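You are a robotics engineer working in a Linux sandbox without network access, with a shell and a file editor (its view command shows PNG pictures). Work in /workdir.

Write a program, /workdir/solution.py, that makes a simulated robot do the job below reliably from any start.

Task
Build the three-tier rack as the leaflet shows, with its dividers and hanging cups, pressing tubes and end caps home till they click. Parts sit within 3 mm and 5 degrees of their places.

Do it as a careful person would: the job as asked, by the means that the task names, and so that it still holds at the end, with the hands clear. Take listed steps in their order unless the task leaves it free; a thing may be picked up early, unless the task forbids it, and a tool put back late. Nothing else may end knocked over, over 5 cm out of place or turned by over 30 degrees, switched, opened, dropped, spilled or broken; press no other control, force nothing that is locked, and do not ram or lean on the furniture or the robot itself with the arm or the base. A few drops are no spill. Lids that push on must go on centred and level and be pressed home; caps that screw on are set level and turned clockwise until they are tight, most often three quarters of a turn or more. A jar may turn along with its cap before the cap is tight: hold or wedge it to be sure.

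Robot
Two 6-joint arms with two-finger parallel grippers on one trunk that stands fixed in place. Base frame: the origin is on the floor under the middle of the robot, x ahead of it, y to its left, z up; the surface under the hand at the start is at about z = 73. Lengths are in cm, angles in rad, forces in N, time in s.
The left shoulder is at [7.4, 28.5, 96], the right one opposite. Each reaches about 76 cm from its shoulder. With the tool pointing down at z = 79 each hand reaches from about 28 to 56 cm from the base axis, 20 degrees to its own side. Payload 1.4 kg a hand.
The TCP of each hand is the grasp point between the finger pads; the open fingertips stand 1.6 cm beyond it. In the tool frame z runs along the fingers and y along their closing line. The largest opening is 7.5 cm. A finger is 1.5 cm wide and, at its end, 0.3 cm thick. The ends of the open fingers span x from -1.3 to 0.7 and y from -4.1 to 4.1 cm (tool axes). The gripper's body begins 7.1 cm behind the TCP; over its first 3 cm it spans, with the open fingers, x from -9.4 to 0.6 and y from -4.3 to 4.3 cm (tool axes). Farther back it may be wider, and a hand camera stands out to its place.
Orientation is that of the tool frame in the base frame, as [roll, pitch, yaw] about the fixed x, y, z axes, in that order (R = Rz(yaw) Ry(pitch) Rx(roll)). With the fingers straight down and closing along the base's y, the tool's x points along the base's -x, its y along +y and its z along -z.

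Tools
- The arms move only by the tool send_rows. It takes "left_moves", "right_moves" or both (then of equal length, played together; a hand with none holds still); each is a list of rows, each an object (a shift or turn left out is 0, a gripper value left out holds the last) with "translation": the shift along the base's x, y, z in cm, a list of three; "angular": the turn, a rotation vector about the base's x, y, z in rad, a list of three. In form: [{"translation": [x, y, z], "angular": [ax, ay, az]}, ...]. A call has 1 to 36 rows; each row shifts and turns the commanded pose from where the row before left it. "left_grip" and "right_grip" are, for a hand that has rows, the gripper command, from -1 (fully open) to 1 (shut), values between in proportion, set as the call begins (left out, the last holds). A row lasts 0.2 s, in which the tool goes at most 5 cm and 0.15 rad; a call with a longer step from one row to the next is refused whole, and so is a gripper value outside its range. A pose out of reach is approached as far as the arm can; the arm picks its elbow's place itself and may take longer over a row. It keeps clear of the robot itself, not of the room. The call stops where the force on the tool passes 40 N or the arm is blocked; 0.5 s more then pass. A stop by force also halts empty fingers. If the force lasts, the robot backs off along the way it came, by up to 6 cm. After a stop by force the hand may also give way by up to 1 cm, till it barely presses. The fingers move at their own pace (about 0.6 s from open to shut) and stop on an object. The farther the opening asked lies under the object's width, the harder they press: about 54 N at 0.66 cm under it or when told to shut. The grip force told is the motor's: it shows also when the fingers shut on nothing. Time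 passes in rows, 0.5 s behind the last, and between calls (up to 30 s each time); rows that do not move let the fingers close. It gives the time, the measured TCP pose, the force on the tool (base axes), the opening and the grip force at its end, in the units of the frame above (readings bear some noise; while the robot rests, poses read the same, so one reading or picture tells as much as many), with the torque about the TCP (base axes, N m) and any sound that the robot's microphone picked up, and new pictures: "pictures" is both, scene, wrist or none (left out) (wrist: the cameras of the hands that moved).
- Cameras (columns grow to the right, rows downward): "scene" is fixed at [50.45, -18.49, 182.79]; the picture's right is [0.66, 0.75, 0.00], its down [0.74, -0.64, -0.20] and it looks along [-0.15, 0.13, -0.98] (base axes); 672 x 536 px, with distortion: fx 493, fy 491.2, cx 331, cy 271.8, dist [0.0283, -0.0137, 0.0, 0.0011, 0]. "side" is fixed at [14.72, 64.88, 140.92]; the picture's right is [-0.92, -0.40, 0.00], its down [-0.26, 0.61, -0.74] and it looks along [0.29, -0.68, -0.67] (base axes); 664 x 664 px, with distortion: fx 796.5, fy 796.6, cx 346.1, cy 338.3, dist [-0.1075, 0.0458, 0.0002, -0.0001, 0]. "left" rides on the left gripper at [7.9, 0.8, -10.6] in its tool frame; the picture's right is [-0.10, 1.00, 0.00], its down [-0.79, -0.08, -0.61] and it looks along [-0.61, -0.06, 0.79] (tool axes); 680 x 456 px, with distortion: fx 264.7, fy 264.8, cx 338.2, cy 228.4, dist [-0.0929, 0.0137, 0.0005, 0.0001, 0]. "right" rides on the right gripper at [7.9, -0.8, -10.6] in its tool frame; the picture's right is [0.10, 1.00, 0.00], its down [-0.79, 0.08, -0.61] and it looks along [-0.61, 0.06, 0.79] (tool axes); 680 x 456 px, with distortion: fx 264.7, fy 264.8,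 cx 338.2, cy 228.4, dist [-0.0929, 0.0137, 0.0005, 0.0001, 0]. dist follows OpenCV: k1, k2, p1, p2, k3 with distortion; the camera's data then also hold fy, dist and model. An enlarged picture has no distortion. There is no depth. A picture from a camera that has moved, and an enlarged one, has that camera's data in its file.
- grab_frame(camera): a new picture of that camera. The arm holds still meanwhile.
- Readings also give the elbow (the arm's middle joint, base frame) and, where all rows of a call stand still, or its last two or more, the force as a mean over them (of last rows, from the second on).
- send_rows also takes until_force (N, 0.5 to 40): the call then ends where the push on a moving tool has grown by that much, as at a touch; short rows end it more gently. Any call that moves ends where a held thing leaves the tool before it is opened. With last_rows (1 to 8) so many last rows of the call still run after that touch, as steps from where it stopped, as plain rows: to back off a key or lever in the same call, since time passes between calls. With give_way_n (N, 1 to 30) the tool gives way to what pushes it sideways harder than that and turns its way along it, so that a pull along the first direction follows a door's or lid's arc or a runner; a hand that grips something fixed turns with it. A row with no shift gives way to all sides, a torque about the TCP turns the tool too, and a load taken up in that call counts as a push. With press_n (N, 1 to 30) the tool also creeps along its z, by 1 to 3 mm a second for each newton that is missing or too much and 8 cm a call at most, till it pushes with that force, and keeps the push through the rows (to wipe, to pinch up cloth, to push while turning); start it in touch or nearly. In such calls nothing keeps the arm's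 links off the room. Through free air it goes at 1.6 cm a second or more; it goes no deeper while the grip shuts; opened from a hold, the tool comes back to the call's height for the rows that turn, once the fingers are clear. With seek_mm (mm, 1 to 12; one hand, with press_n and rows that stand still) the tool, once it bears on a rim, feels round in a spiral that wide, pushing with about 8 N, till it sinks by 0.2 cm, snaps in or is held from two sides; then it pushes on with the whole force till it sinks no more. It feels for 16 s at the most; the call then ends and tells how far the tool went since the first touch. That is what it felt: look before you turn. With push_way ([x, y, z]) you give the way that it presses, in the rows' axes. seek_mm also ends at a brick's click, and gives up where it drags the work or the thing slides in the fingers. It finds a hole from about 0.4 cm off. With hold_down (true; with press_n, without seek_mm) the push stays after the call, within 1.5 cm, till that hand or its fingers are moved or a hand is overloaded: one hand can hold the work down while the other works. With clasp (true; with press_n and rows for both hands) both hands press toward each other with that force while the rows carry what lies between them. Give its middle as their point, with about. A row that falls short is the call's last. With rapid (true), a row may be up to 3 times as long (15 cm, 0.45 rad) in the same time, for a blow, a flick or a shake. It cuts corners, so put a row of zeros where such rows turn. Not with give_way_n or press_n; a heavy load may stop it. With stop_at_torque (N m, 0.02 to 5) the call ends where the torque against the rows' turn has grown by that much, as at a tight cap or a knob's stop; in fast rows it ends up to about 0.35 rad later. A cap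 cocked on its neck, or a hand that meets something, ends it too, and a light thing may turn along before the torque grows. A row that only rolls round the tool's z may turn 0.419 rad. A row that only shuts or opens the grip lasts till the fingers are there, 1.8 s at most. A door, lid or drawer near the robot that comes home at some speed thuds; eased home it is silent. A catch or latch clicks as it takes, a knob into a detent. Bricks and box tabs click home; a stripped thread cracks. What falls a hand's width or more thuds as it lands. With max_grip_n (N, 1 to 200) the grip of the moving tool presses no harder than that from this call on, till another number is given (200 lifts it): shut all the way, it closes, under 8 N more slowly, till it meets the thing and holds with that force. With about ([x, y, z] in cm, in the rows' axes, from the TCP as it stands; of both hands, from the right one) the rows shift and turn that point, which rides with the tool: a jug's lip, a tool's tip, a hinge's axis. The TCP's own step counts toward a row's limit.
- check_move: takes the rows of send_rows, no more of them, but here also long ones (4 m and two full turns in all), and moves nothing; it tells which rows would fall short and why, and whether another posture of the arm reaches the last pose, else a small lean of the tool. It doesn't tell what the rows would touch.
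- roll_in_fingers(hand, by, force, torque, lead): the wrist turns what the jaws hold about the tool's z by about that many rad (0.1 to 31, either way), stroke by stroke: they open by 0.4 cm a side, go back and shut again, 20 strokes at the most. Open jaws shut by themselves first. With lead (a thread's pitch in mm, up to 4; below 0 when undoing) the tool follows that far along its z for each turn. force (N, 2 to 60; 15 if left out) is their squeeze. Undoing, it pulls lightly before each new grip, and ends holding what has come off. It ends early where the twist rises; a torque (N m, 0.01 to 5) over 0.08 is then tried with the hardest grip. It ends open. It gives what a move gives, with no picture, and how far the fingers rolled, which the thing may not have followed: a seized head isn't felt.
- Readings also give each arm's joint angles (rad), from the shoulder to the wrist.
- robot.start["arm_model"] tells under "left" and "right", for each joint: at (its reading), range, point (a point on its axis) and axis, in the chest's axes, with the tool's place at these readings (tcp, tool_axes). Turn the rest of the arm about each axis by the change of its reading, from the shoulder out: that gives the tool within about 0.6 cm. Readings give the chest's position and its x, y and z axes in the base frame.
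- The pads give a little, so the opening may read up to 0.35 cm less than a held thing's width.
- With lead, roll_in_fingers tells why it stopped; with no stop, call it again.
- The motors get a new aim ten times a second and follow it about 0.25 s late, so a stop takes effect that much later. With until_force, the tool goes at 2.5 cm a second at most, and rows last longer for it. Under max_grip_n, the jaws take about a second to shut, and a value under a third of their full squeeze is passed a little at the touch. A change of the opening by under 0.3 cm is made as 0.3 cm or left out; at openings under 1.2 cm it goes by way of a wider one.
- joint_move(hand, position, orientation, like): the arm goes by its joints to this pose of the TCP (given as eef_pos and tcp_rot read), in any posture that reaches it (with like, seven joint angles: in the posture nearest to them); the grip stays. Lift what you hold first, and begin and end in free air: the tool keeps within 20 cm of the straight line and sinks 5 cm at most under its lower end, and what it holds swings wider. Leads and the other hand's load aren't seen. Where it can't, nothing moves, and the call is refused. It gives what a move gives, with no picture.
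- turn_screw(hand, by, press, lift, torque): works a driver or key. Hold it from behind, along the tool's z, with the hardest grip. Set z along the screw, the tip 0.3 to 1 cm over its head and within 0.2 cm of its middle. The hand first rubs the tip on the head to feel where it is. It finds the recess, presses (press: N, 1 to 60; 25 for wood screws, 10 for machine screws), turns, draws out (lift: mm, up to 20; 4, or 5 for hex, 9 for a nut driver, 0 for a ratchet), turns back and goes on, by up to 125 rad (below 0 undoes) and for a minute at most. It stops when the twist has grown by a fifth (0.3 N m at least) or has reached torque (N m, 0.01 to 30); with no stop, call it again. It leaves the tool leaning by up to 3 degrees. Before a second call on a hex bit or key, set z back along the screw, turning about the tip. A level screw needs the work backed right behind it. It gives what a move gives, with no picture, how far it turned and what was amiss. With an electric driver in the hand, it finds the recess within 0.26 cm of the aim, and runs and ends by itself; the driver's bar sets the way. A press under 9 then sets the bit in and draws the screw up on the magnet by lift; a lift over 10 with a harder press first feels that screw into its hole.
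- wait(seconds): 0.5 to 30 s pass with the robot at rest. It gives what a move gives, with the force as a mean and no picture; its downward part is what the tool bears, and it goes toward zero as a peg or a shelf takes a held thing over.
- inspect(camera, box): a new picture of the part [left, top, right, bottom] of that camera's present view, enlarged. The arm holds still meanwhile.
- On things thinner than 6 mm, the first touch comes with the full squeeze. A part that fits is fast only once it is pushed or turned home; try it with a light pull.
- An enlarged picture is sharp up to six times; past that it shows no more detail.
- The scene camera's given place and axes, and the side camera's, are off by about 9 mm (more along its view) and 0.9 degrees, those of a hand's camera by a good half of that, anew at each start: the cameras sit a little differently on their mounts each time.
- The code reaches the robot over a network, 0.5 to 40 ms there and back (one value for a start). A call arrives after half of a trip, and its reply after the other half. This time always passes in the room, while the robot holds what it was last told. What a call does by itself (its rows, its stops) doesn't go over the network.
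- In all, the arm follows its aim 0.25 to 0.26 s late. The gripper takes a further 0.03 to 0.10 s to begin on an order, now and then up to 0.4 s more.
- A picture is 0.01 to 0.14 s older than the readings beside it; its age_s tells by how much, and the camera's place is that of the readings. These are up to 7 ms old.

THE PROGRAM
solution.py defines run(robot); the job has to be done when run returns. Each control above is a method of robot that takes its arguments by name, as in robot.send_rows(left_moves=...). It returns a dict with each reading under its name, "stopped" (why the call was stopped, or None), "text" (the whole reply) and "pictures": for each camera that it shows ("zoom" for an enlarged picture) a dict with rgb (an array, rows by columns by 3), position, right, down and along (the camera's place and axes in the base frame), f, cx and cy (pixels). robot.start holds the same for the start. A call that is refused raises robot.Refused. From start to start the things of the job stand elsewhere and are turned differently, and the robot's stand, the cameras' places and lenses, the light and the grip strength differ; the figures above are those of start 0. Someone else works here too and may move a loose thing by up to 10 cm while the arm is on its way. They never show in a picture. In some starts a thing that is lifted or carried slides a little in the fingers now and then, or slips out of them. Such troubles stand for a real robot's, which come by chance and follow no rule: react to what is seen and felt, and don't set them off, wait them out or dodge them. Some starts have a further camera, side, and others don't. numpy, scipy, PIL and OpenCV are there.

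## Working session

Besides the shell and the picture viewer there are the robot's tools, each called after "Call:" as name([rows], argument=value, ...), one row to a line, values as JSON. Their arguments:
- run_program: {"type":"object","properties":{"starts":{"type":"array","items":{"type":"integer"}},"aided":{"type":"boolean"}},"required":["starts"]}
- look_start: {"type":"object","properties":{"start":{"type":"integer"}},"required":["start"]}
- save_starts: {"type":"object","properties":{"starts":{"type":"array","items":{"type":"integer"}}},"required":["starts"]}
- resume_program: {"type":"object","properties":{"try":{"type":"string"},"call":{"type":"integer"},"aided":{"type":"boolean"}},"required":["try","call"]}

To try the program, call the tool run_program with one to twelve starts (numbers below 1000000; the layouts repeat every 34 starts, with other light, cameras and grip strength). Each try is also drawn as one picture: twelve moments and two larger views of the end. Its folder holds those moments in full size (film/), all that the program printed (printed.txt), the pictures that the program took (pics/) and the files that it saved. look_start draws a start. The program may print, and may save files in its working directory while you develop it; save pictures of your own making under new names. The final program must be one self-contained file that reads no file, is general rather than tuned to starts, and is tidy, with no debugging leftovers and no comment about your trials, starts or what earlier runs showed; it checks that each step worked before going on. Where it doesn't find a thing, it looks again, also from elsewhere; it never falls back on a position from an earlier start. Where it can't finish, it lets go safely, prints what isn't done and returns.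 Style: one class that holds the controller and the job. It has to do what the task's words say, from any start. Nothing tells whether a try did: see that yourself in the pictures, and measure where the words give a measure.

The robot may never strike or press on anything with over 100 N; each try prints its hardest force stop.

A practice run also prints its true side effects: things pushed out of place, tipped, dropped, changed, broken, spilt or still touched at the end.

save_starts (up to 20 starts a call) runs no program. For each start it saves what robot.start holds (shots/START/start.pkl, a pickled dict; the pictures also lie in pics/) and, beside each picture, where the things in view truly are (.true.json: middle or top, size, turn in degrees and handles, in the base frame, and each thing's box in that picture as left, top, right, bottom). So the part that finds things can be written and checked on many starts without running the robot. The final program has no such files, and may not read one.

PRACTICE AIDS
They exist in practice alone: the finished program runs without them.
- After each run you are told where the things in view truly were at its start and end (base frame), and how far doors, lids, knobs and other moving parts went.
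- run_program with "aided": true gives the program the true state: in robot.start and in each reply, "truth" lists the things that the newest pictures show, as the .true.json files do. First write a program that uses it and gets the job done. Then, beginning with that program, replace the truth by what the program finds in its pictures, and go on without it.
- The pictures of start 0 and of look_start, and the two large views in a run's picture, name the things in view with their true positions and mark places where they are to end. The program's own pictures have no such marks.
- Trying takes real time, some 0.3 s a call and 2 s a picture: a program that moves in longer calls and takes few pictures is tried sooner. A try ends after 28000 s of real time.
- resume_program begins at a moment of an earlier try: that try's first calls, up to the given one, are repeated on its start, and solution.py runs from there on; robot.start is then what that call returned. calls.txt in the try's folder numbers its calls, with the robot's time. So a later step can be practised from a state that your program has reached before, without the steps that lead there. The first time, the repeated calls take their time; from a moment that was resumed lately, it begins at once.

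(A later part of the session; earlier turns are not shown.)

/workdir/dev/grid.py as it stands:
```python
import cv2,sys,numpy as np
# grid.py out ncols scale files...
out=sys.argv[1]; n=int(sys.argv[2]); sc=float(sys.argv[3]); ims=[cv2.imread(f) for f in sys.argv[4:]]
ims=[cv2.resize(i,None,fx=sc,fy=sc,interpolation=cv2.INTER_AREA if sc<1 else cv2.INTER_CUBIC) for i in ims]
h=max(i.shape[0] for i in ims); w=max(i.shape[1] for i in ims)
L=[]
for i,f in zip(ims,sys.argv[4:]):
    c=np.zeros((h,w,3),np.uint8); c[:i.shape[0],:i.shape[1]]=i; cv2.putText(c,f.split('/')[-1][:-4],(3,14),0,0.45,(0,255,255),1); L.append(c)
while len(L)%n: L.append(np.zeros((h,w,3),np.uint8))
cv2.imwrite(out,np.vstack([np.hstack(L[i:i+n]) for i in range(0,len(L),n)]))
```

View /workdir/dev/g.png

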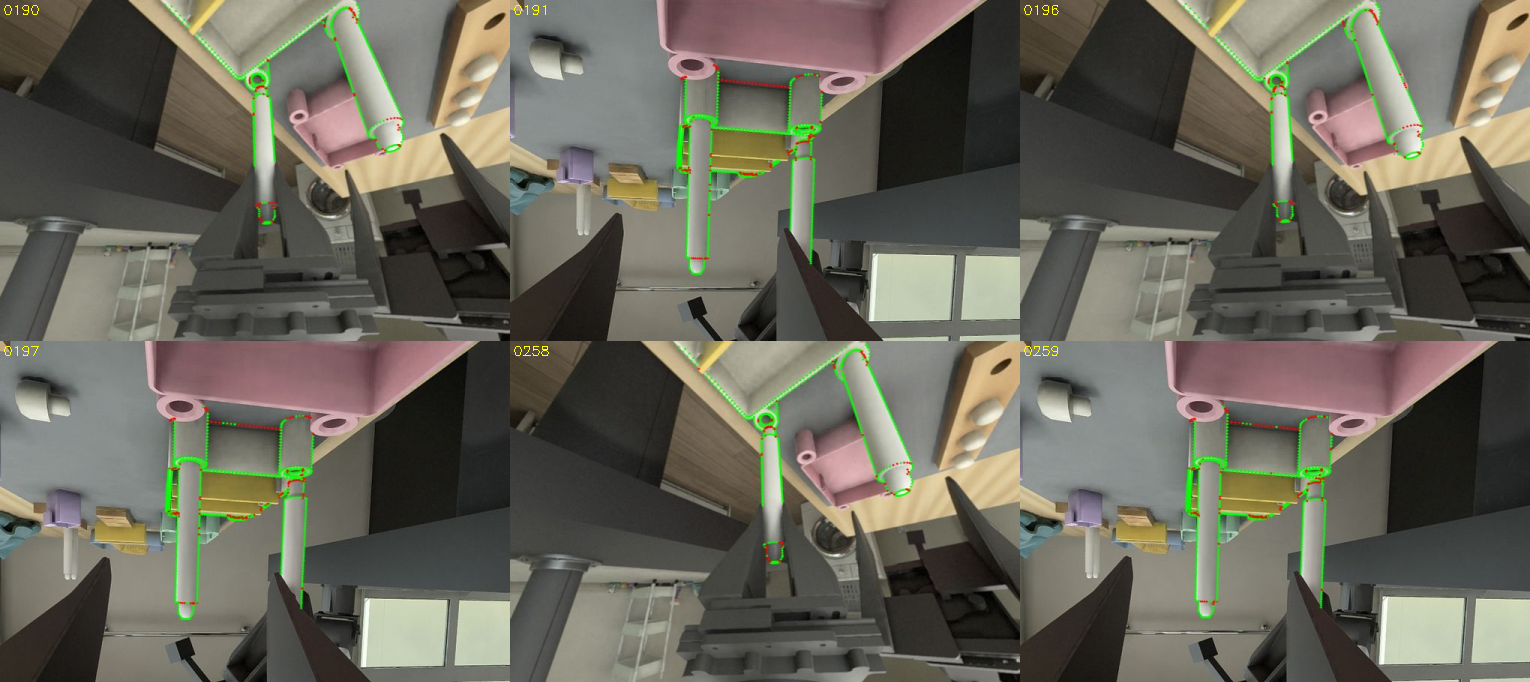

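```bash
cd /workdir && python3 - <<'E'
import cv2,numpy as np
d='runs/018_start3/ov/'
o=[]
for n,(x,y) in (('0196',(342,125)),('0197',(392,190)),('0258',(342,120)),('0259',(392,190))):
    im=cv2.imread(d+n+'.jpg'); o.append(cv2.resize(im[y-50:y+50,x-45:x+45],None,fx=4,fy=4,interpolation=cv2.INTER_CUBIC))
cv2.imwrite('dev/g.png',np.hstack(o))
E
awk '$1>=262 && $1<=268' runs/018_start3/log.txt | cut -c1-140; grep -h -B3 -A3 "push 3.0" runs/018_start{0,7}/log.txt | grep -E "glide" | awk 'NR<=40' | cut -c1-70 | awk '{printf "%s | ", $0} NR%3==0{print ""}'
```

```text
 262   333   push 3.0 at [-0.095  0.216 -0.593] z 85.856 F [-0. -0.  1.] {}
 263   334   push 5.5 at [-0.038  0.258 -0.455] z 85.402 F [ 2. -2.  7.] {}
 264   335   TEXT heard: snap
 264   335   push 8.0 at [-0.07   0.398 -0.191] z 85.211 F [ 0. -2.  8.] {'heard': 'snap'}
 265   336   push 0.0 at [-0.192  0.13   0.036] z 85.363 F [-1.  2.  0.] {}
 266   337   grip left 3.6 -> 3.55 0.0
 267   339   glide left miss [-0.163 -0.009 -0.382] F [ 0. -1.  0.] dq [ -6.  -3. -10.  10.  -9.  -8.]
 267   339 PICK white tube left [61.138 39.689 83.531] z [ 0.482  0.135 -0.866] strain 0.0 cost 0.233 w 1.6 to [39.935 13.063 77.04  -0.003 
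 267   339   grip left 3.6 -> 3.55 0.0
 100   164   glide left miss [ 0.373 -0.122 -0.222] F [ 1. -2.  1.] dq |  101   166   glide left miss [ 0.145 -0.002 -0.197] F [-1.  2. -0.] dq |  102   168   glide left miss [-0.041 -0.008 -0.076] F [ 0.  0. -0.] dq | 
 106   174   glide left miss [-0.054  0.137 -0.396] F [-0. -0. -1.] dq |  124   192   glide left miss [ 0.225 -0.012 -0.157] F [ 1. -1. -1.] dq |  125   194   glide left miss [ 0.111  0.003 -0.05 ] F [-1.  1.  0.] dq | 
 126   196   glide left miss [-0.034  0.006  0.083] F [-0. -0. -0.] dq |  130   202   glide left miss [-0.014  0.194 -0.294] F [ 0.  0. -1.] dq |  149   225   glide left miss [0.038 0.05  0.036] F [0. 1. 0.] dq [  4. | 
 179   270   glide left miss [ 0.128 -0.114  0.706] F [-0. -0.  0.] dq |  200   300   glide left miss [ 0.06  -0.046  0.25 ] F [0. 0. 1.] dq [  |  224   338   glide left miss [-0.004  0.092  0.176] F [-0.  0.  0.] dq | 
 251   373   glide left miss [0.028 0.043 0.627] F [ 1. -0. -0.] dq [  |  255   378   glide left miss [-0.117 -0.076 -0.653] F [-0. -0.  0.] dq |  282   416   glide left miss [ 0.216 -0.034 -0.054] F [ 1. -1.  0.] dq | 
 283   419   glide left miss [ 0.137 -0.008  0.183] F [-0.  1. -2.] dq |  284   421   glide left miss [-0.016 -0.006  0.122] F [-1. -0.  0.] dq |  288   426   glide left miss [ 0.032 -0.108 -0.36 ] F [ 0.  0. -1.] dq | 
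 313   469   glide right miss [-0.013 -0.08   0.294] F [-2. -0. -1.] d |  337   514   glide right miss [-0.04   0.003  0.215] F [ 2.  1. -0.] d |  359   544   glide right miss [-0.01  -0.059  0.076] F [0. 0. 1.] dq [ | 
 385   579   glide right miss [-0.004  0.028 -0.067] F [-0.  0.  1.] d |  416   636   glide right miss [-0.016 -0.046  0.057] F [ 1.  1. -1.] d |  420   642   glide right miss [-0.195  0.177 -0.093] F [-0.  1. -0.] d | 
 442   680   glide left miss [0.264 0.074 0.224] F [ 2. -2.  0.] dq [  |  443   683   glide left miss [0.144 0.076 0.6  ] F [ 1.  3. -1.] dq [  |  444   685   glide left miss [0.1   0.095 0.776] F [ 1. -2.  2.] dq [- | 
 448   690   glide left miss [ 0.121 -0.166 -0.266] F [ 1. -5.  3.] dq |  469   725   glide right miss [-0.068  0.048  0.746] F [1. 0. 5.] dq [ |  492   769   glide right miss [-0.118 -0.025  0.179] F [1. 2. 1.] dq [ | 
 516   806   glide right miss [ 0.027 -0.033  0.104] F [ 1.  0. -1.] d |  539   841   glide right miss [ 0.023 -0.068  0.008] F [-0.  0. -0.] d |  564   885   glide right miss [-0.28  -0.048 -0.073] F [-0. -1. -0.] d | 
 565   887   glide right miss [-0.201  0.007  0.042] F [-1.  1.  1.] d |  566   888   glide right miss [-0.099  0.007  0.104] F [1. 1. 1.] dq [ |  570   894   glide right miss [-0.073  0.286  0.079] F [ 0. -0. -1.] d | 
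 596   950   glide left miss [-0.211 -0.116 -0.03 ] F [-1.  2. -4.] dq |  597   952   glide left miss [-0.041 -0.107  0.004] F [ 1. -0.  1.] dq |  598   953   glide left miss [ 0.107 -0.073 -0.147] F [ 1. -1.  2.] dq | 
 602   958   glide left miss [-0.051 -0.129 -0.314] F [ 0. -1. -1.] dq | 
```

View /workdir/dev/g.png

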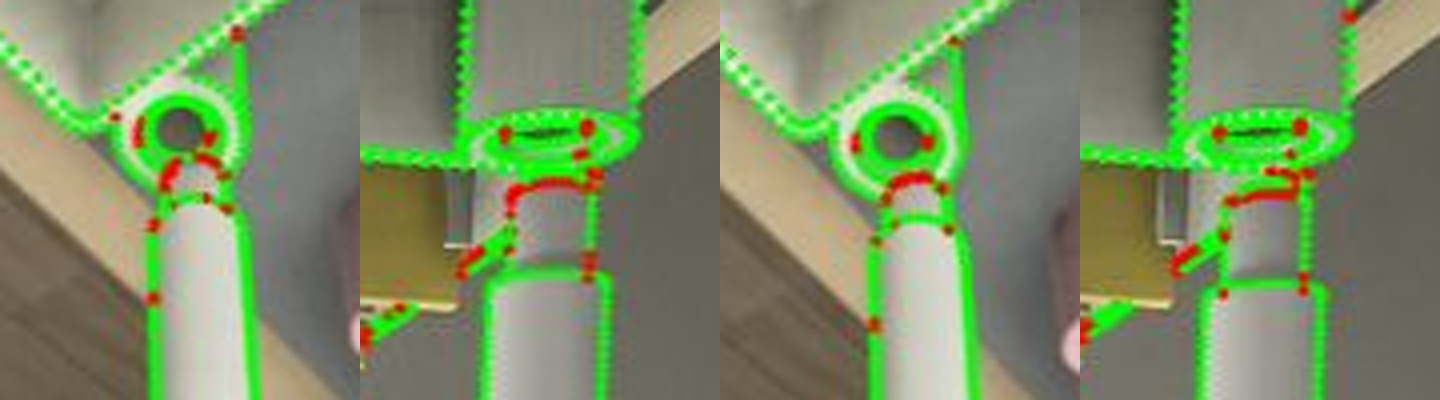

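```bash
cd /workdir && awk '($1>=544 && $1<=607)' runs/018_start0/log.txt | grep -E "cup|grip|push" | cut -c1-135;  ls runs/018_start0/ov/05[5-9]* runs/018_start0/ov/060* | xargs -n1 basename | tr '\n' ' '
```

```text
 544   847   push 0.0 at [-0.121  0.128  0.036] z 103.495 F [ 0. -1.  0.] {}
 545   848   grip right 4.1 -> 4.12 0.1
 546   850 PICK cup right [ 29.667 -22.549  77.019] z [ 0.031  0.638 -0.77 ] strain 0.0 cost 0.863 w 5.0 to [26.808 -8.804 97.079 -0.01
 547   851   grip right 7.0 -> 7.04 0.1
 549   856    fit right cup n 410 q 0.78 s 1.0 blur 7.0 [-0.05  -0.076  0.109 -0.004  0.001  0.001]
 549   856    fitW right cup n 410 q 0.77 s 0.8 blur 21.4 [-0.046 -0.09   0.113 -0.006  0.002 -0.003]
 551   858    fit right cup n 409 q 0.77 s 2.1 blur 4.3 [-0.084  0.273 -0.034  0.004  0.001 -0.007]
 551   858    fitW right cup n 409 q 0.75 s 0.7 blur 19.5 [-0.08   0.306 -0.043  0.005  0.001 -0.011]
 553   861   grip right 0 -> 4.92 53.7
 555   863    fit right cup n 387 q 0.75 s 1.2 blur 7.9 [-0.044 -0.118  0.191  0.008  0.    -0.001]
 555   863    fitW right cup n 386 q 0.75 s 0.5 blur 16.0 [-0.041 -0.12   0.191  0.009 -0.001 -0.003]
 555   863 INSERT cup right [ 26.502  -8.841 100.63 ] z [ 0.627  0.005 -0.779] strain 0.0
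 557   872   grip left 7.5 -> 7.52 0.1
 559   881    fit right cup n 386 q 0.74 s 0.7 blur 3.1 [-0.014 -0.038 -0.003  0.002 -0.001  0.001]
 559   881    fitW right cup n 385 q 0.69 s 0.5 blur 13.5 [ 0.01   0.174 -0.036  0.007 -0.004  0.014]
 560   881    fit left cup n 233 q 0.64 s 2.5 blur 1.1 [ 0.001  0.117  0.078 -0.004 -0.001  0.003]
 560   881    fitW left cup n 232 q 0.71 s 1.1 blur 7.5 [ 0.157  0.201  0.184 -0.015  0.015 -0.001]
 562   883    fit right cup n 386 q 0.73 s 0.5 blur 0.6 [ 0.002 -0.008 -0.005 -0.    -0.    -0.   ]
 562   883    fitW right cup n 380 q 0.79 s 0.6 blur 12.6 [ 0.061 -0.012 -0.005  0.001  0.003  0.021]
 563   883    fit left cup n 231 q 0.65 s 1.5 blur 0.9 [ 0.021 -0.05   0.029 -0.001 -0.     0.001]
 563   883    fitW left cup n 231 q 0.76 s 1.1 blur 7.8 [ 0.179  0.019  0.129 -0.013  0.023 -0.003]
 567   890   push 3.0 at [-0.118  0.116  0.054] z 100.752 F [ 0. -2.  2.] {}
 568   891   push 0.0 at [-0.017  0.088  0.058] z 100.81 F [1. 0. 1.] {}
 569   892   grip right 7.0 -> 7.0 0.1
 571   894    fit right cup n 408 q 0.83 s 2.7 blur 4.5 [-0.155  0.068 -0.329  0.023 -0.005 -0.003]
 572   894    fit left cup n 218 q 0.82 s 1.4 blur 1.1 [-0.03  -0.084  0.012  0.001  0.004  0.004]
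 572   894 seated cup [0.244 0.012 0.018] [-0.02   0.005 -0.001]
 572   894 PICK cup left [46.717  5.679 77.54 ] z [ 0.375 -0.328 -0.867] strain 0.0 cost 1.726 w 0.25 to [26.779 -0.854 97.063 -0.011  
 573   895   grip left 2.25 -> 2.2 0.1
 575   903    fit left cup n 410 q 0.72 s 3.2 blur 8.0 [ 0.219 -0.31  -0.415  0.     0.007  0.002]
 575   903    fitW left cup n 410 q 0.76 s 1.9 blur 26.9 [-0.108 -0.362 -0.229  0.     0.017  0.002]
 577   905    fit left cup n 398 q 0.69 s 1.0 blur 4.8 [ 0.115 -0.04  -0.033 -0.    -0.001  0.006]
 577   905    fitW left cup n 398 q 0.68 s 0.9 blur 26.1 [ 0.232 -0.04  -0.104  0.004 -0.001 -0.004]
 579   908   grip left 0 -> 0.2 54.0
 581   909    fit left cup n 359 q 0.65 s 0.8 blur 6.4 [-0.13  -0.005  0.02   0.004 -0.005 -0.003]
 581   909    fitW left cup n 358 q 0.64 s 0.4 blur 14.8 [-0.133 -0.007  0.026  0.005 -0.007 -0.004]
 581   909 INSERT cup left [ 25.265  -0.234 101.318] z [-0.006 -0.498 -0.867] strain 0.0
 585   926   grip right 7.5 -> 7.52 0.0
 588   944    fit left cup n 359 q 0.49 s 1.4 blur 1.9 [ 0.017  0.037 -0.113  0.001 -0.003 -0.   ]
 588   944    fitW left cup n 360 q 0.66 s 1.1 blur 9.6 [-0.19   0.079 -0.374  0.008  0.053  0.008]
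 589   944    fit right cup n 172 q 0.80 s 2.1 blur 4.2 [-0.241  0.042  0.25   0.001 -0.003  0.   ]
 591   946    fit left cup n 363 q 0.61 s 0.3 blur 0.6 [ 0.005 -0.005  0.001 -0.    -0.     0.001]
 591   946    fitW left cup n 362 q 0.70 s 0.7 blur 9.7 [-0.015  0.051  0.025  0.003 -0.004  0.03 ]
 592   946    fit right cup n 160 q 0.89 s 0.9 blur 2.9 [-0.043 -0.062  0.004 -0.002  0.002 -0.007]
 594   947    fit left cup n 362 q 0.65 s 0.4 blur 0.6 [ 0.014  0.002 -0.004  0.001  0.     0.001]
 594   947    fitW left cup n 354 q 0.70 s 1.0 blur 9.7 [ 0.385 -0.036 -0.121 -0.015 -0.01  -0.004]
 595   947    fit right cup n 182 q 0.75 s 1.4 blur 1.8 [-0.073 -0.021  0.051  0.003 -0.001  0.001]
 595   947    fitW right cup n 183 q 0.85 s 0.8 blur 11.2 [-0.172  0.17   0.099  0.    -0.    -0.009]
 599   954   push 3.0 at [ 0.226 -0.114 -0.112] z 101.552 F [ 2. -3.  5.] {}
 600   955   push 0.0 at [ 0.165 -0.148 -0.057] z 101.606 F [ 0. -1.  1.] {}
 601   956   grip left 2.25 -> 2.2 0.1
 603   958    fit left cup n 398 q 0.78 s 3.2 blur 4.1 [ 0.361 -0.064 -0.154  0.04   0.009 -0.005]
 603   958    fitW left cup n 397 q 0.81 s 1.6 blur 10.4 [ 0.415 -0.031 -0.236  0.046  0.019 -0.003]
 604   958    fit right cup n 431 q 0.76 s 1.8 blur 1.5 [-0.111 -0.042  0.084 -0.005  0.001 -0.005]
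 604   958    fitW right cup n 435 q 0.89 s 1.2 blur 9.8 [-0.227 -0.082  0.177 -0.013 -0.007 -0.034]
 604   958 seated cup [-0.345 -0.032 -0.004] [-0.032  0.007 -0.036]
 606   961    fit left cup n 394 q 0.51 s 1.2 blur 1.5 [ 0.02  -0.032  0.002 -0.004  0.001  0.02 ]
 606   961    fitW left cup n 379 q 0.66 s 1.8 blur 9.7 [ 0.41   0.19  -0.186  0.02   0.02   0.03 ]
 607   961    fit right cup n 432 q 0.66 s 2.1 blur 1.5 [-0.042 -0.043  0.086 -0.009 -0.008 -0.003]
 607   961    fitW right cup n 434 q 0.86 s 1.7 blur 9.8 [-0.393  0.026  0.159 -0.02  -0.012  0.032]
 607   961 seated cup [-0.363 -0.225 -0.012] [-0.033  0.001  0.025]
 607   961 TROUBLE the cup does not sit in its place
 607   961 PICK cup left [ 25.307  -0.584 101.238] z [ 0.029 -0.501 -0.865] strain 0.0 cost 1.504 w 0.25 to [26.736 -0.925 97.016 -0.01
 607   961   grip left 2.25 -> 2.2 0.0
0551.jpg 0555.jpg 0559.jpg 0560.jpg 0562.jpg 0563.jpg 0571.jpg 0572.jpg 0575.jpg 0577.jpg 0581.jpg 0588.jpg 0589.jpg 0591.jpg 0592.jpg 0594.jpg 0595.jpg 0603.jpg 0604.jpg 0606.jpg 0607.jpg 0609.jpg 
```

```bash
cd /workdir && python3 dev/grid.py dev/g.png 3 0.75 runs/018_start0/ov/{0562,0563,0571,0594,0595,0603,0604,0606,0607}.jpg
```

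```text
(no output)
```

View /workdir/dev/g.png

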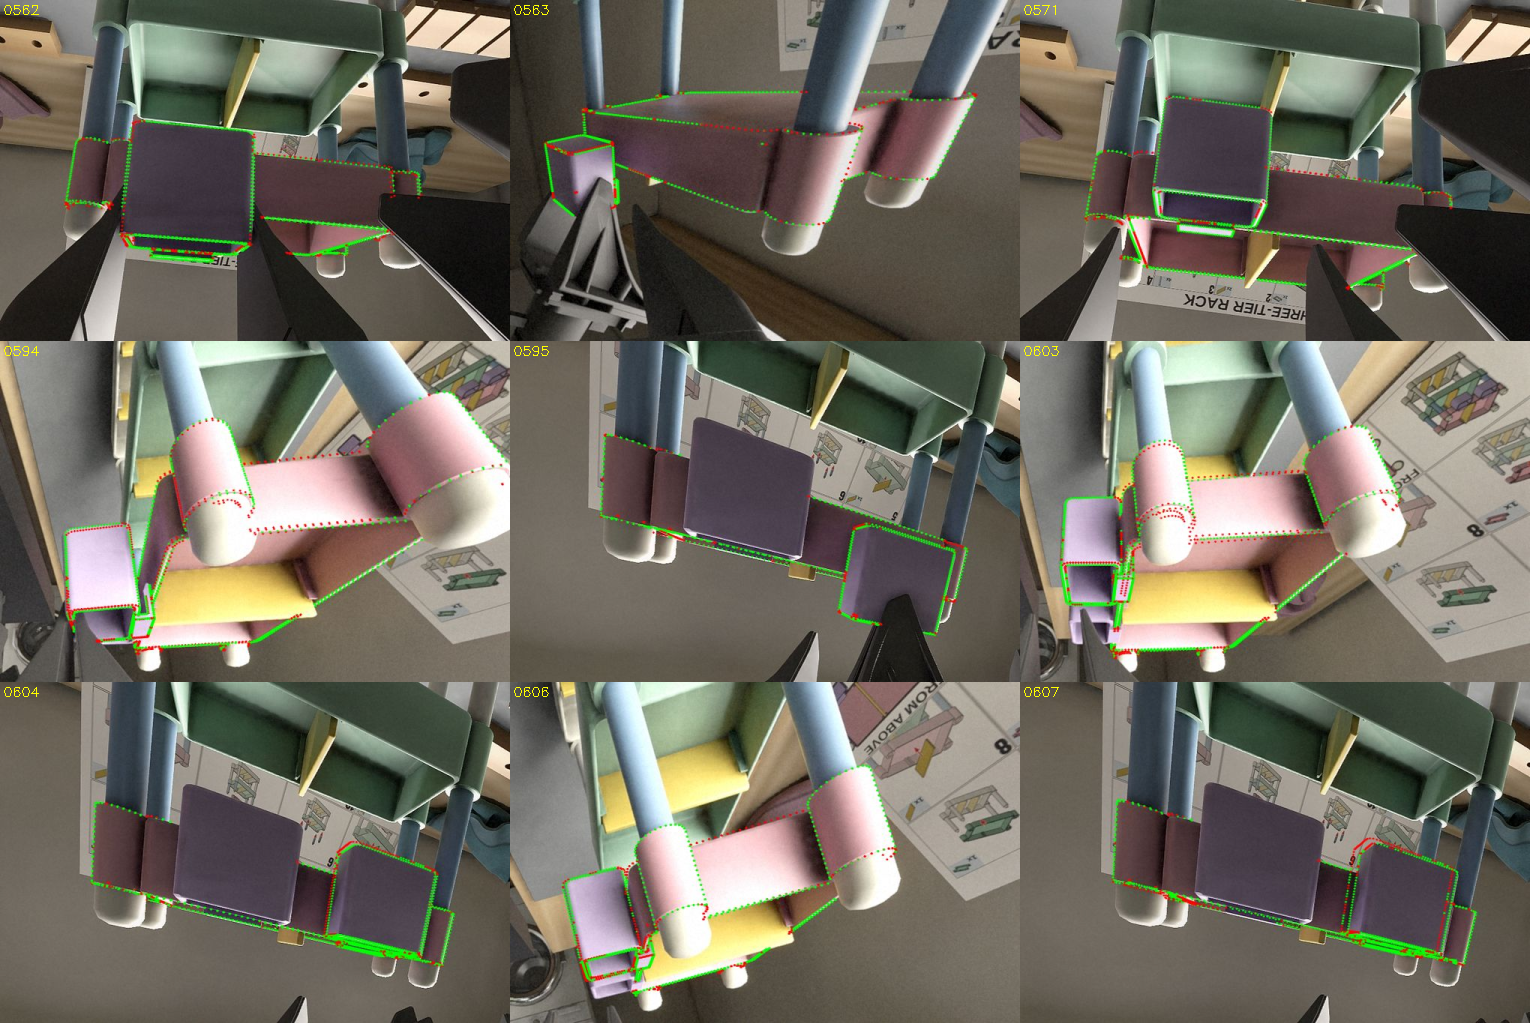

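```bash
cd /workdir && awk '($1>=581 && $1<=607)' runs/018_start0/log.txt | grep -E "tray|glide" | cut -c1-125; df -h /workdir | tail -1; du -sh runs; cat dev/src/f_find.py
```

```text
 588   944    fit left pink tray n 431 q 0.74 s 1.2 blur 5.7 [-0.051 -0.169  0.077  0.001  0.004  0.001]
 588   944    fitW left pink tray n 429 q 0.74 s 0.5 blur 14.8 [-0.052 -0.165  0.083  0.002  0.005  0.001]
 589   944    fit right pink tray n 337 q 0.75 s 1.3 blur 4.6 [-0.207 -0.016 -0.081  0.004 -0.001 -0.004]
 589   944    fitW right pink tray n 235 q 0.86 s 1.0 blur 14.8 [-0.122  0.175 -0.204  0.045 -0.013  0.016]
 590   946   glide left miss [-0.098 -0.056 -0.116] F [-2.  1. -1.] dq [ 0. -1. -3.  2.  7. -1.]
 591   946    fit left pink tray n 496 q 0.36 s 4.8 blur 3.9 [ 0.304 -0.286  0.327 -0.017  0.003 -0.004]
 591   946    fitW left pink tray n 504 q 0.61 s 1.6 blur 15.9 [ 0.301 -0.284  0.389 -0.045  0.015 -0.014]
 592   946    fit right pink tray n 329 q 0.56 s 2.5 blur 3.1 [-0.09  -0.074 -0.229  0.002 -0.008 -0.002]
 592   946    fitW right pink tray n 235 q 0.66 s 1.2 blur 14.7 [-0.266  0.262 -0.176  0.012 -0.013  0.003]
 593   947   glide left miss [ 0.127  0.022 -0.078] F [ 1. -1. -0.] dq [ 4. -5. -2.  2.  6. -7.]
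 594   947    fit left pink tray n 457 q 0.60 s 2.7 blur 3.5 [ 0.125 -0.036  0.177 -0.005  0.006 -0.009]
 594   947    fitW left pink tray n 464 q 0.67 s 0.8 blur 15.9 [ 0.134 -0.012  0.188 -0.011  0.012 -0.011]
 595   947    fit right pink tray n 247 q 0.68 s 0.4 blur 1.7 [-0.     0.005  0.009 -0.     0.001 -0.   ]
 595   947    fitW right pink tray n 254 q 0.81 s 0.7 blur 14.2 [ 0.018  0.023 -0.169  0.033 -0.002  0.015]
 596   950   glide left miss [-0.211 -0.116 -0.03 ] F [-1.  2. -4.] dq [-4. -1. -8.  8.  3. -7.]
 597   952   glide left miss [-0.041 -0.107  0.004] F [ 1. -0.  1.] dq [-1. -6. -0.  3.  2. -6.]
 598   953   glide left miss [ 0.107 -0.073 -0.147] F [ 1. -1.  2.] dq [ 2. -8. -3.  7.  1. -4.]
 602   958   glide left miss [-0.051 -0.129 -0.314] F [ 0. -1. -1.] dq [-1. -5. -8.  7.  5. -7.]
 603   958    fit left pink tray n 497 q 0.61 s 2.8 blur 4.6 [ 0.181 -0.056  0.283 -0.011  0.002 -0.014]
 603   958    fitW left pink tray n 482 q 0.70 s 0.9 blur 13.7 [ 0.16  -0.132  0.177 -0.034  0.009 -0.013]
 604   958    fit right pink tray n 258 q 0.79 s 1.1 blur 3.5 [-0.052  0.071  0.072  0.004 -0.002 -0.001]
 604   958    fitW right pink tray n 393 q 0.84 s 0.5 blur 13.5 [-0.117 -0.121  0.034 -0.003  0.001 -0.011]
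 606   961    fit left pink tray n 431 q 0.71 s 1.2 blur 4.2 [ 0.122 -0.138  0.055 -0.004 -0.     0.002]
 606   961    fitW left pink tray n 435 q 0.73 s 0.5 blur 14.5 [ 0.127 -0.142  0.057 -0.005 -0.001  0.002]
 607   961    fit right pink tray n 365 q 0.72 s 0.2 blur 1.5 [ 0.     0.007  0.003  0.     0.    -0.   ]
 607   961    fitW right pink tray n 378 q 0.72 s 0.6 blur 13.0 [ 0.034 -0.06  -0.042  0.002 -0.007  0.023]
/dev/vda        252G  4.6G   77G   6% /
2.3G	runs

    # ------------------------------------------------------------ finding things

    def from_above(self, view, image, points):
        """An image's values at points of the base frame, and zero where they are out of view."""
        X = apply(inv(self.where(view.eye)), points)
        u = project(view, X)
        return sample(image, u) * ((u > 0) & (u < view.size) & (abs(X[..., :2]) < 1.5 * X[..., 2:])).all(-1)

    def find_mat(self):
        """Finds the grey mat on the wood, and fences off the leaflet behind it and the basket beside it."""
        view = self.picture(self.scene)
        wood = np.clip(tints(view) @ np.float32((2, -2, 0)), 0, 1)
        points = raster(45, 75, TABLE, 0.5) + (45, 0, 0)
        score, yaw = patches(-self.from_above(view, wood, points), 4 * np.array(MAT), np.arange(-14, 15, 2) * DEG, 4)
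        best = np.unravel_index(score.argmax(), score.shape)
        self.put(self.table, None, pose(points[best], yaw[best] * UP), (20, 20, 0.2, 0, 0, 0.3))
        self.update(self.relative(self.table, self.scene)[1], np.diag((10, 10, 0, 0, 0, 1e4)), np.zeros(6), 0)
        self.fences = [fence(pose((MAT[0] + 0.5, 0, 0), (0, 30 * DEG, 0)), (0, -70, 0), (20, 70, 31)),
                       fence(np.eye(4), (-16, MAT[1] + 4, 0), (34, 90, 10))]

    def overview(self, eye):
        """A whole picture, with the mat's grey in it and the pixels that known things take up."""
        view = self.picture(eye)
        view.taken = cv2.dilate(silhouette(view, self.blockers(eye)).astype(np.uint8), None) > 0
        points = apply(self.where(self.table), raster(*MAT, step=1))
        free = self.from_above(view, np.float32(~view.taken), points) > 0.5
        if free.sum() > 100:
            seen = sample(tints(view), project(view, apply(inv(self.where(eye)), points)))[free]
            eye.grey = np.median(seen[norm(seen[:, :2], axis=1) <= np.median(norm(seen[:, :2], axis=1))], 0)
        return view

    def sightings(self, view, part, rest):
        """The likeliest places for a part, from patches of its colour that nothing known explains."""
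        taken = view.taken | silhouette(view, self.blockers(view.eye))
        box = apply(rest, part.shape.box)
        rim = -1.5 if "wood" in part.tint else 8
        points = raster(*np.add(MAT, rim), box[:, 2].mean())
        points = apply(self.where(self.table), points[points[:, 0, 0] < MAT[0]])
        seen = self.from_above(view, likeness(view, part.tint) * ~taken, points)
        sides = np.ptp(box, axis=0)[:2] / 0.4
        score = patches(seen, sides, np.arange(0, 180, 10) * DEG, 4)[0]
        peaks = (score > 0.12) & (score == cv2.dilate(score, np.ones((int(2 * sides.min()),) * 2)))
        return points[peaks][np.argsort(-score[peaks])[:6]]

    def cover(self, view, part, T):
        """How many more pixels of its colour than of others a part covers at pose T, and out of how many."""
        odds = likeness(view, part.tint)[silhouette(view, [(T, part.shape.solids)])]
        return (2 * odds - 1).sum(), max(len(odds), 1)

    def locate(self, part, root, rest, eye, spot):
        """Looks for a part near a spot, turned any way; root is what stands on the mat and carries it."""
        radius = norm(np.ptp(part.shape.box, axis=0)) / 2
        view = self.picture(eye, spot + corners([-radius - 1.5] * 2 + [-2], [radius + 1.5] * 2 + [2]))
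        if view is None:
            return False
        back, mat, last = inv(self.where(eye)), self.where(self.table), root.local
        offsets = radius * raster(0.4, 0.4, step=0.05).reshape(-1, 3)
        shrink = int(np.clip(0.035 * radius * view.f[0] / apply(back, spot)[2], 2, 8))
        guesses = []
        for yaw in np.arange(-90, 90 if len(part.turns) == 2 else 270, 10) * DEG + np.arctan2(*last[1::-1, 0]):
            T = mat @ pose(turn=yaw * UP) @ rest
            T = shifted(T, (spot - apply(T, part.shape.centre)) * (1, 1, 0))
            line = outline(view, back @ T, part.shape.edges, T[2, :3], [(back @ T, part.shape.solids)])
            if len(line.points) > 25:
                pick = slice(None, None, len(line.points) // 150 + 1)
                points = apply(back, apply(T, line.points[pick]) + offsets[:, None])
                scores = edge_score(view, shrink, points, line, pick)
                guesses.append((scores.max(), yaw, shifted(T, offsets[scores.argmax()])))
        fits, yaws, carry = [], [], self.relative(root, part)[0]
        for _, yaw, T in sorted(guesses, key=lambda guess: -guess[0]):
            if len(yaws) < 4 and all(np.cos(yaw - other) < 0.95 for other in yaws):
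                yaws.append(yaw)
                self.put(root, self.table, inv(mat) @ T @ carry, GUESSED)
                fit = self.fit(view, part)
                fits += [(fit, root.local, *self.cover(view, part, fit.T))] if fit else []
        root.local = last
        if not fits:
            return False
        most = max(area for *_, area in fits)
        fit, local, surplus, area = max(fits, key=lambda entry: entry[0].quality + entry[2] / most)
        self.note("locate", part.name, spot, fit.quality, float(surplus / area), np.array([f[0].quality + f[2] / most for f in fits]))
        if fit.quality < 0.5 or surplus < -0.2 * area:
            return False
        self.put(root, self.table, local, GUESSED)
        self.update(fit.H, fit.info, fit.pull, fit.floor)
        return True

    def unpack(self, holder, eye):
        """Finds which kind of part a holder carries, and in which of its places."""
        view = self.picture(eye, apply(self.where(holder), corners((-6, -10, 0), (6, 10, 13))))
        kinds = []
        for name in holder.carries:
            parts, scores = [part for part in self.missing if part.name == name], np.zeros(4)
            for k, slot in enumerate(holder.slots if parts else ()):
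                self.put(parts[0], holder, slot, IN_HOLDER)
                fit = self.fit(view, parts[0])
                scores[k] = fit.quality + np.divide(*self.cover(view, parts[0], fit.T)) / 2 if fit else 0
            self.note("unpack", name, scores)
            kinds.append((np.clip(scores - 0.4, 0, None).sum(), parts, holder.slots[scores > 0.4]))
        for part, slot in zip(*max(kinds, key=lambda entry: entry[0])[1:]):
            self.put(part, holder, slot, IN_HOLDER)
            self.found(part)
        return len(self.family(holder)) > 1

    def family(self, root):
        """A part and all that it carries."""
        return [root] + [member for part in self.parts if part.parent is root for member in self.family(part)]

    def root(self, part):
        """What stands on the mat and carries a part."""
        return part if part.parent is self.table else self.root(part.parent)

    def found(self, part):
        self.missing.remove(part)
        self.parts += [part] + part.cargo

    def lose(self, part):
        """Counts a part as missing, along with what it carries."""
        self.attach(part, self.table)
        part.cargo = self.family(part)[1:]
        self.parts = [other for other in self.parts if other not in [part] + part.cargo]
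        self.missing.append(part)

    def search(self, eye):
        """Looks for all missing parts with one camera; a stack of trays shows by its top one."""
        view = self.overview(eye)
        for name in self.kit:
            for root in [part for part in self.missing if part.name == name]:
                part = ([root] + [other for other in root.cargo if other.name.endswith("tray")])[-1]
                rest = root.rest @ self.relative(part, root)[0]
                for spot in self.sightings(view, part, rest):
                    if self.locate(part, root, rest, eye, spot):
                        self.found(root)
                        if root.cargo or not name.endswith("holder") or self.unpack(root, eye):
                            break
                        self.lose(root)
                else:
                    break

    def search_everywhere(self):
        """Looks for the missing parts from above, and then with the hands' cameras."""
        if self.missing:
            for arm in self.arms:
                self.park(arm)
            self.search(self.scene)
        for y, x in product((-32, -12, 32, 12), (6, -6)):
            arm = self.arms[y < 0]
            if self.missing and arm.load is None:
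                self.grip(arm, OPEN)
                if self.watch(arm, apply(self.where(self.table), raster(9, 11, 1, 3).reshape(-1, 3) + (x, y, 0))):
                    self.search(arm.eye)

    def survey(self):
        """Finds the mat and the parts, and how each hand's camera sits, from views of the trays."""
        seen = [self.see_fingers(arm) for arm in self.arms]
        for arm in self.arms[::-1]:
            self.park(arm)
        self.find_mat()
        self.search(self.scene)
        for arm, known in zip(self.arms, seen):
            trays = [part for part in self.parts if part.name.endswith("tray")]
            for tray in sorted(trays, key=lambda tray: -arm.side * self.where(tray)[1, 3])[:2]:
                self.watch(arm, apply(self.where(tray), tray.skin[::20]))
                known = known or self.see_fingers(arm)
                self.look(arm.eye, tray, margin=4)
            self.park(arm)
        self.search_everywhere()
```

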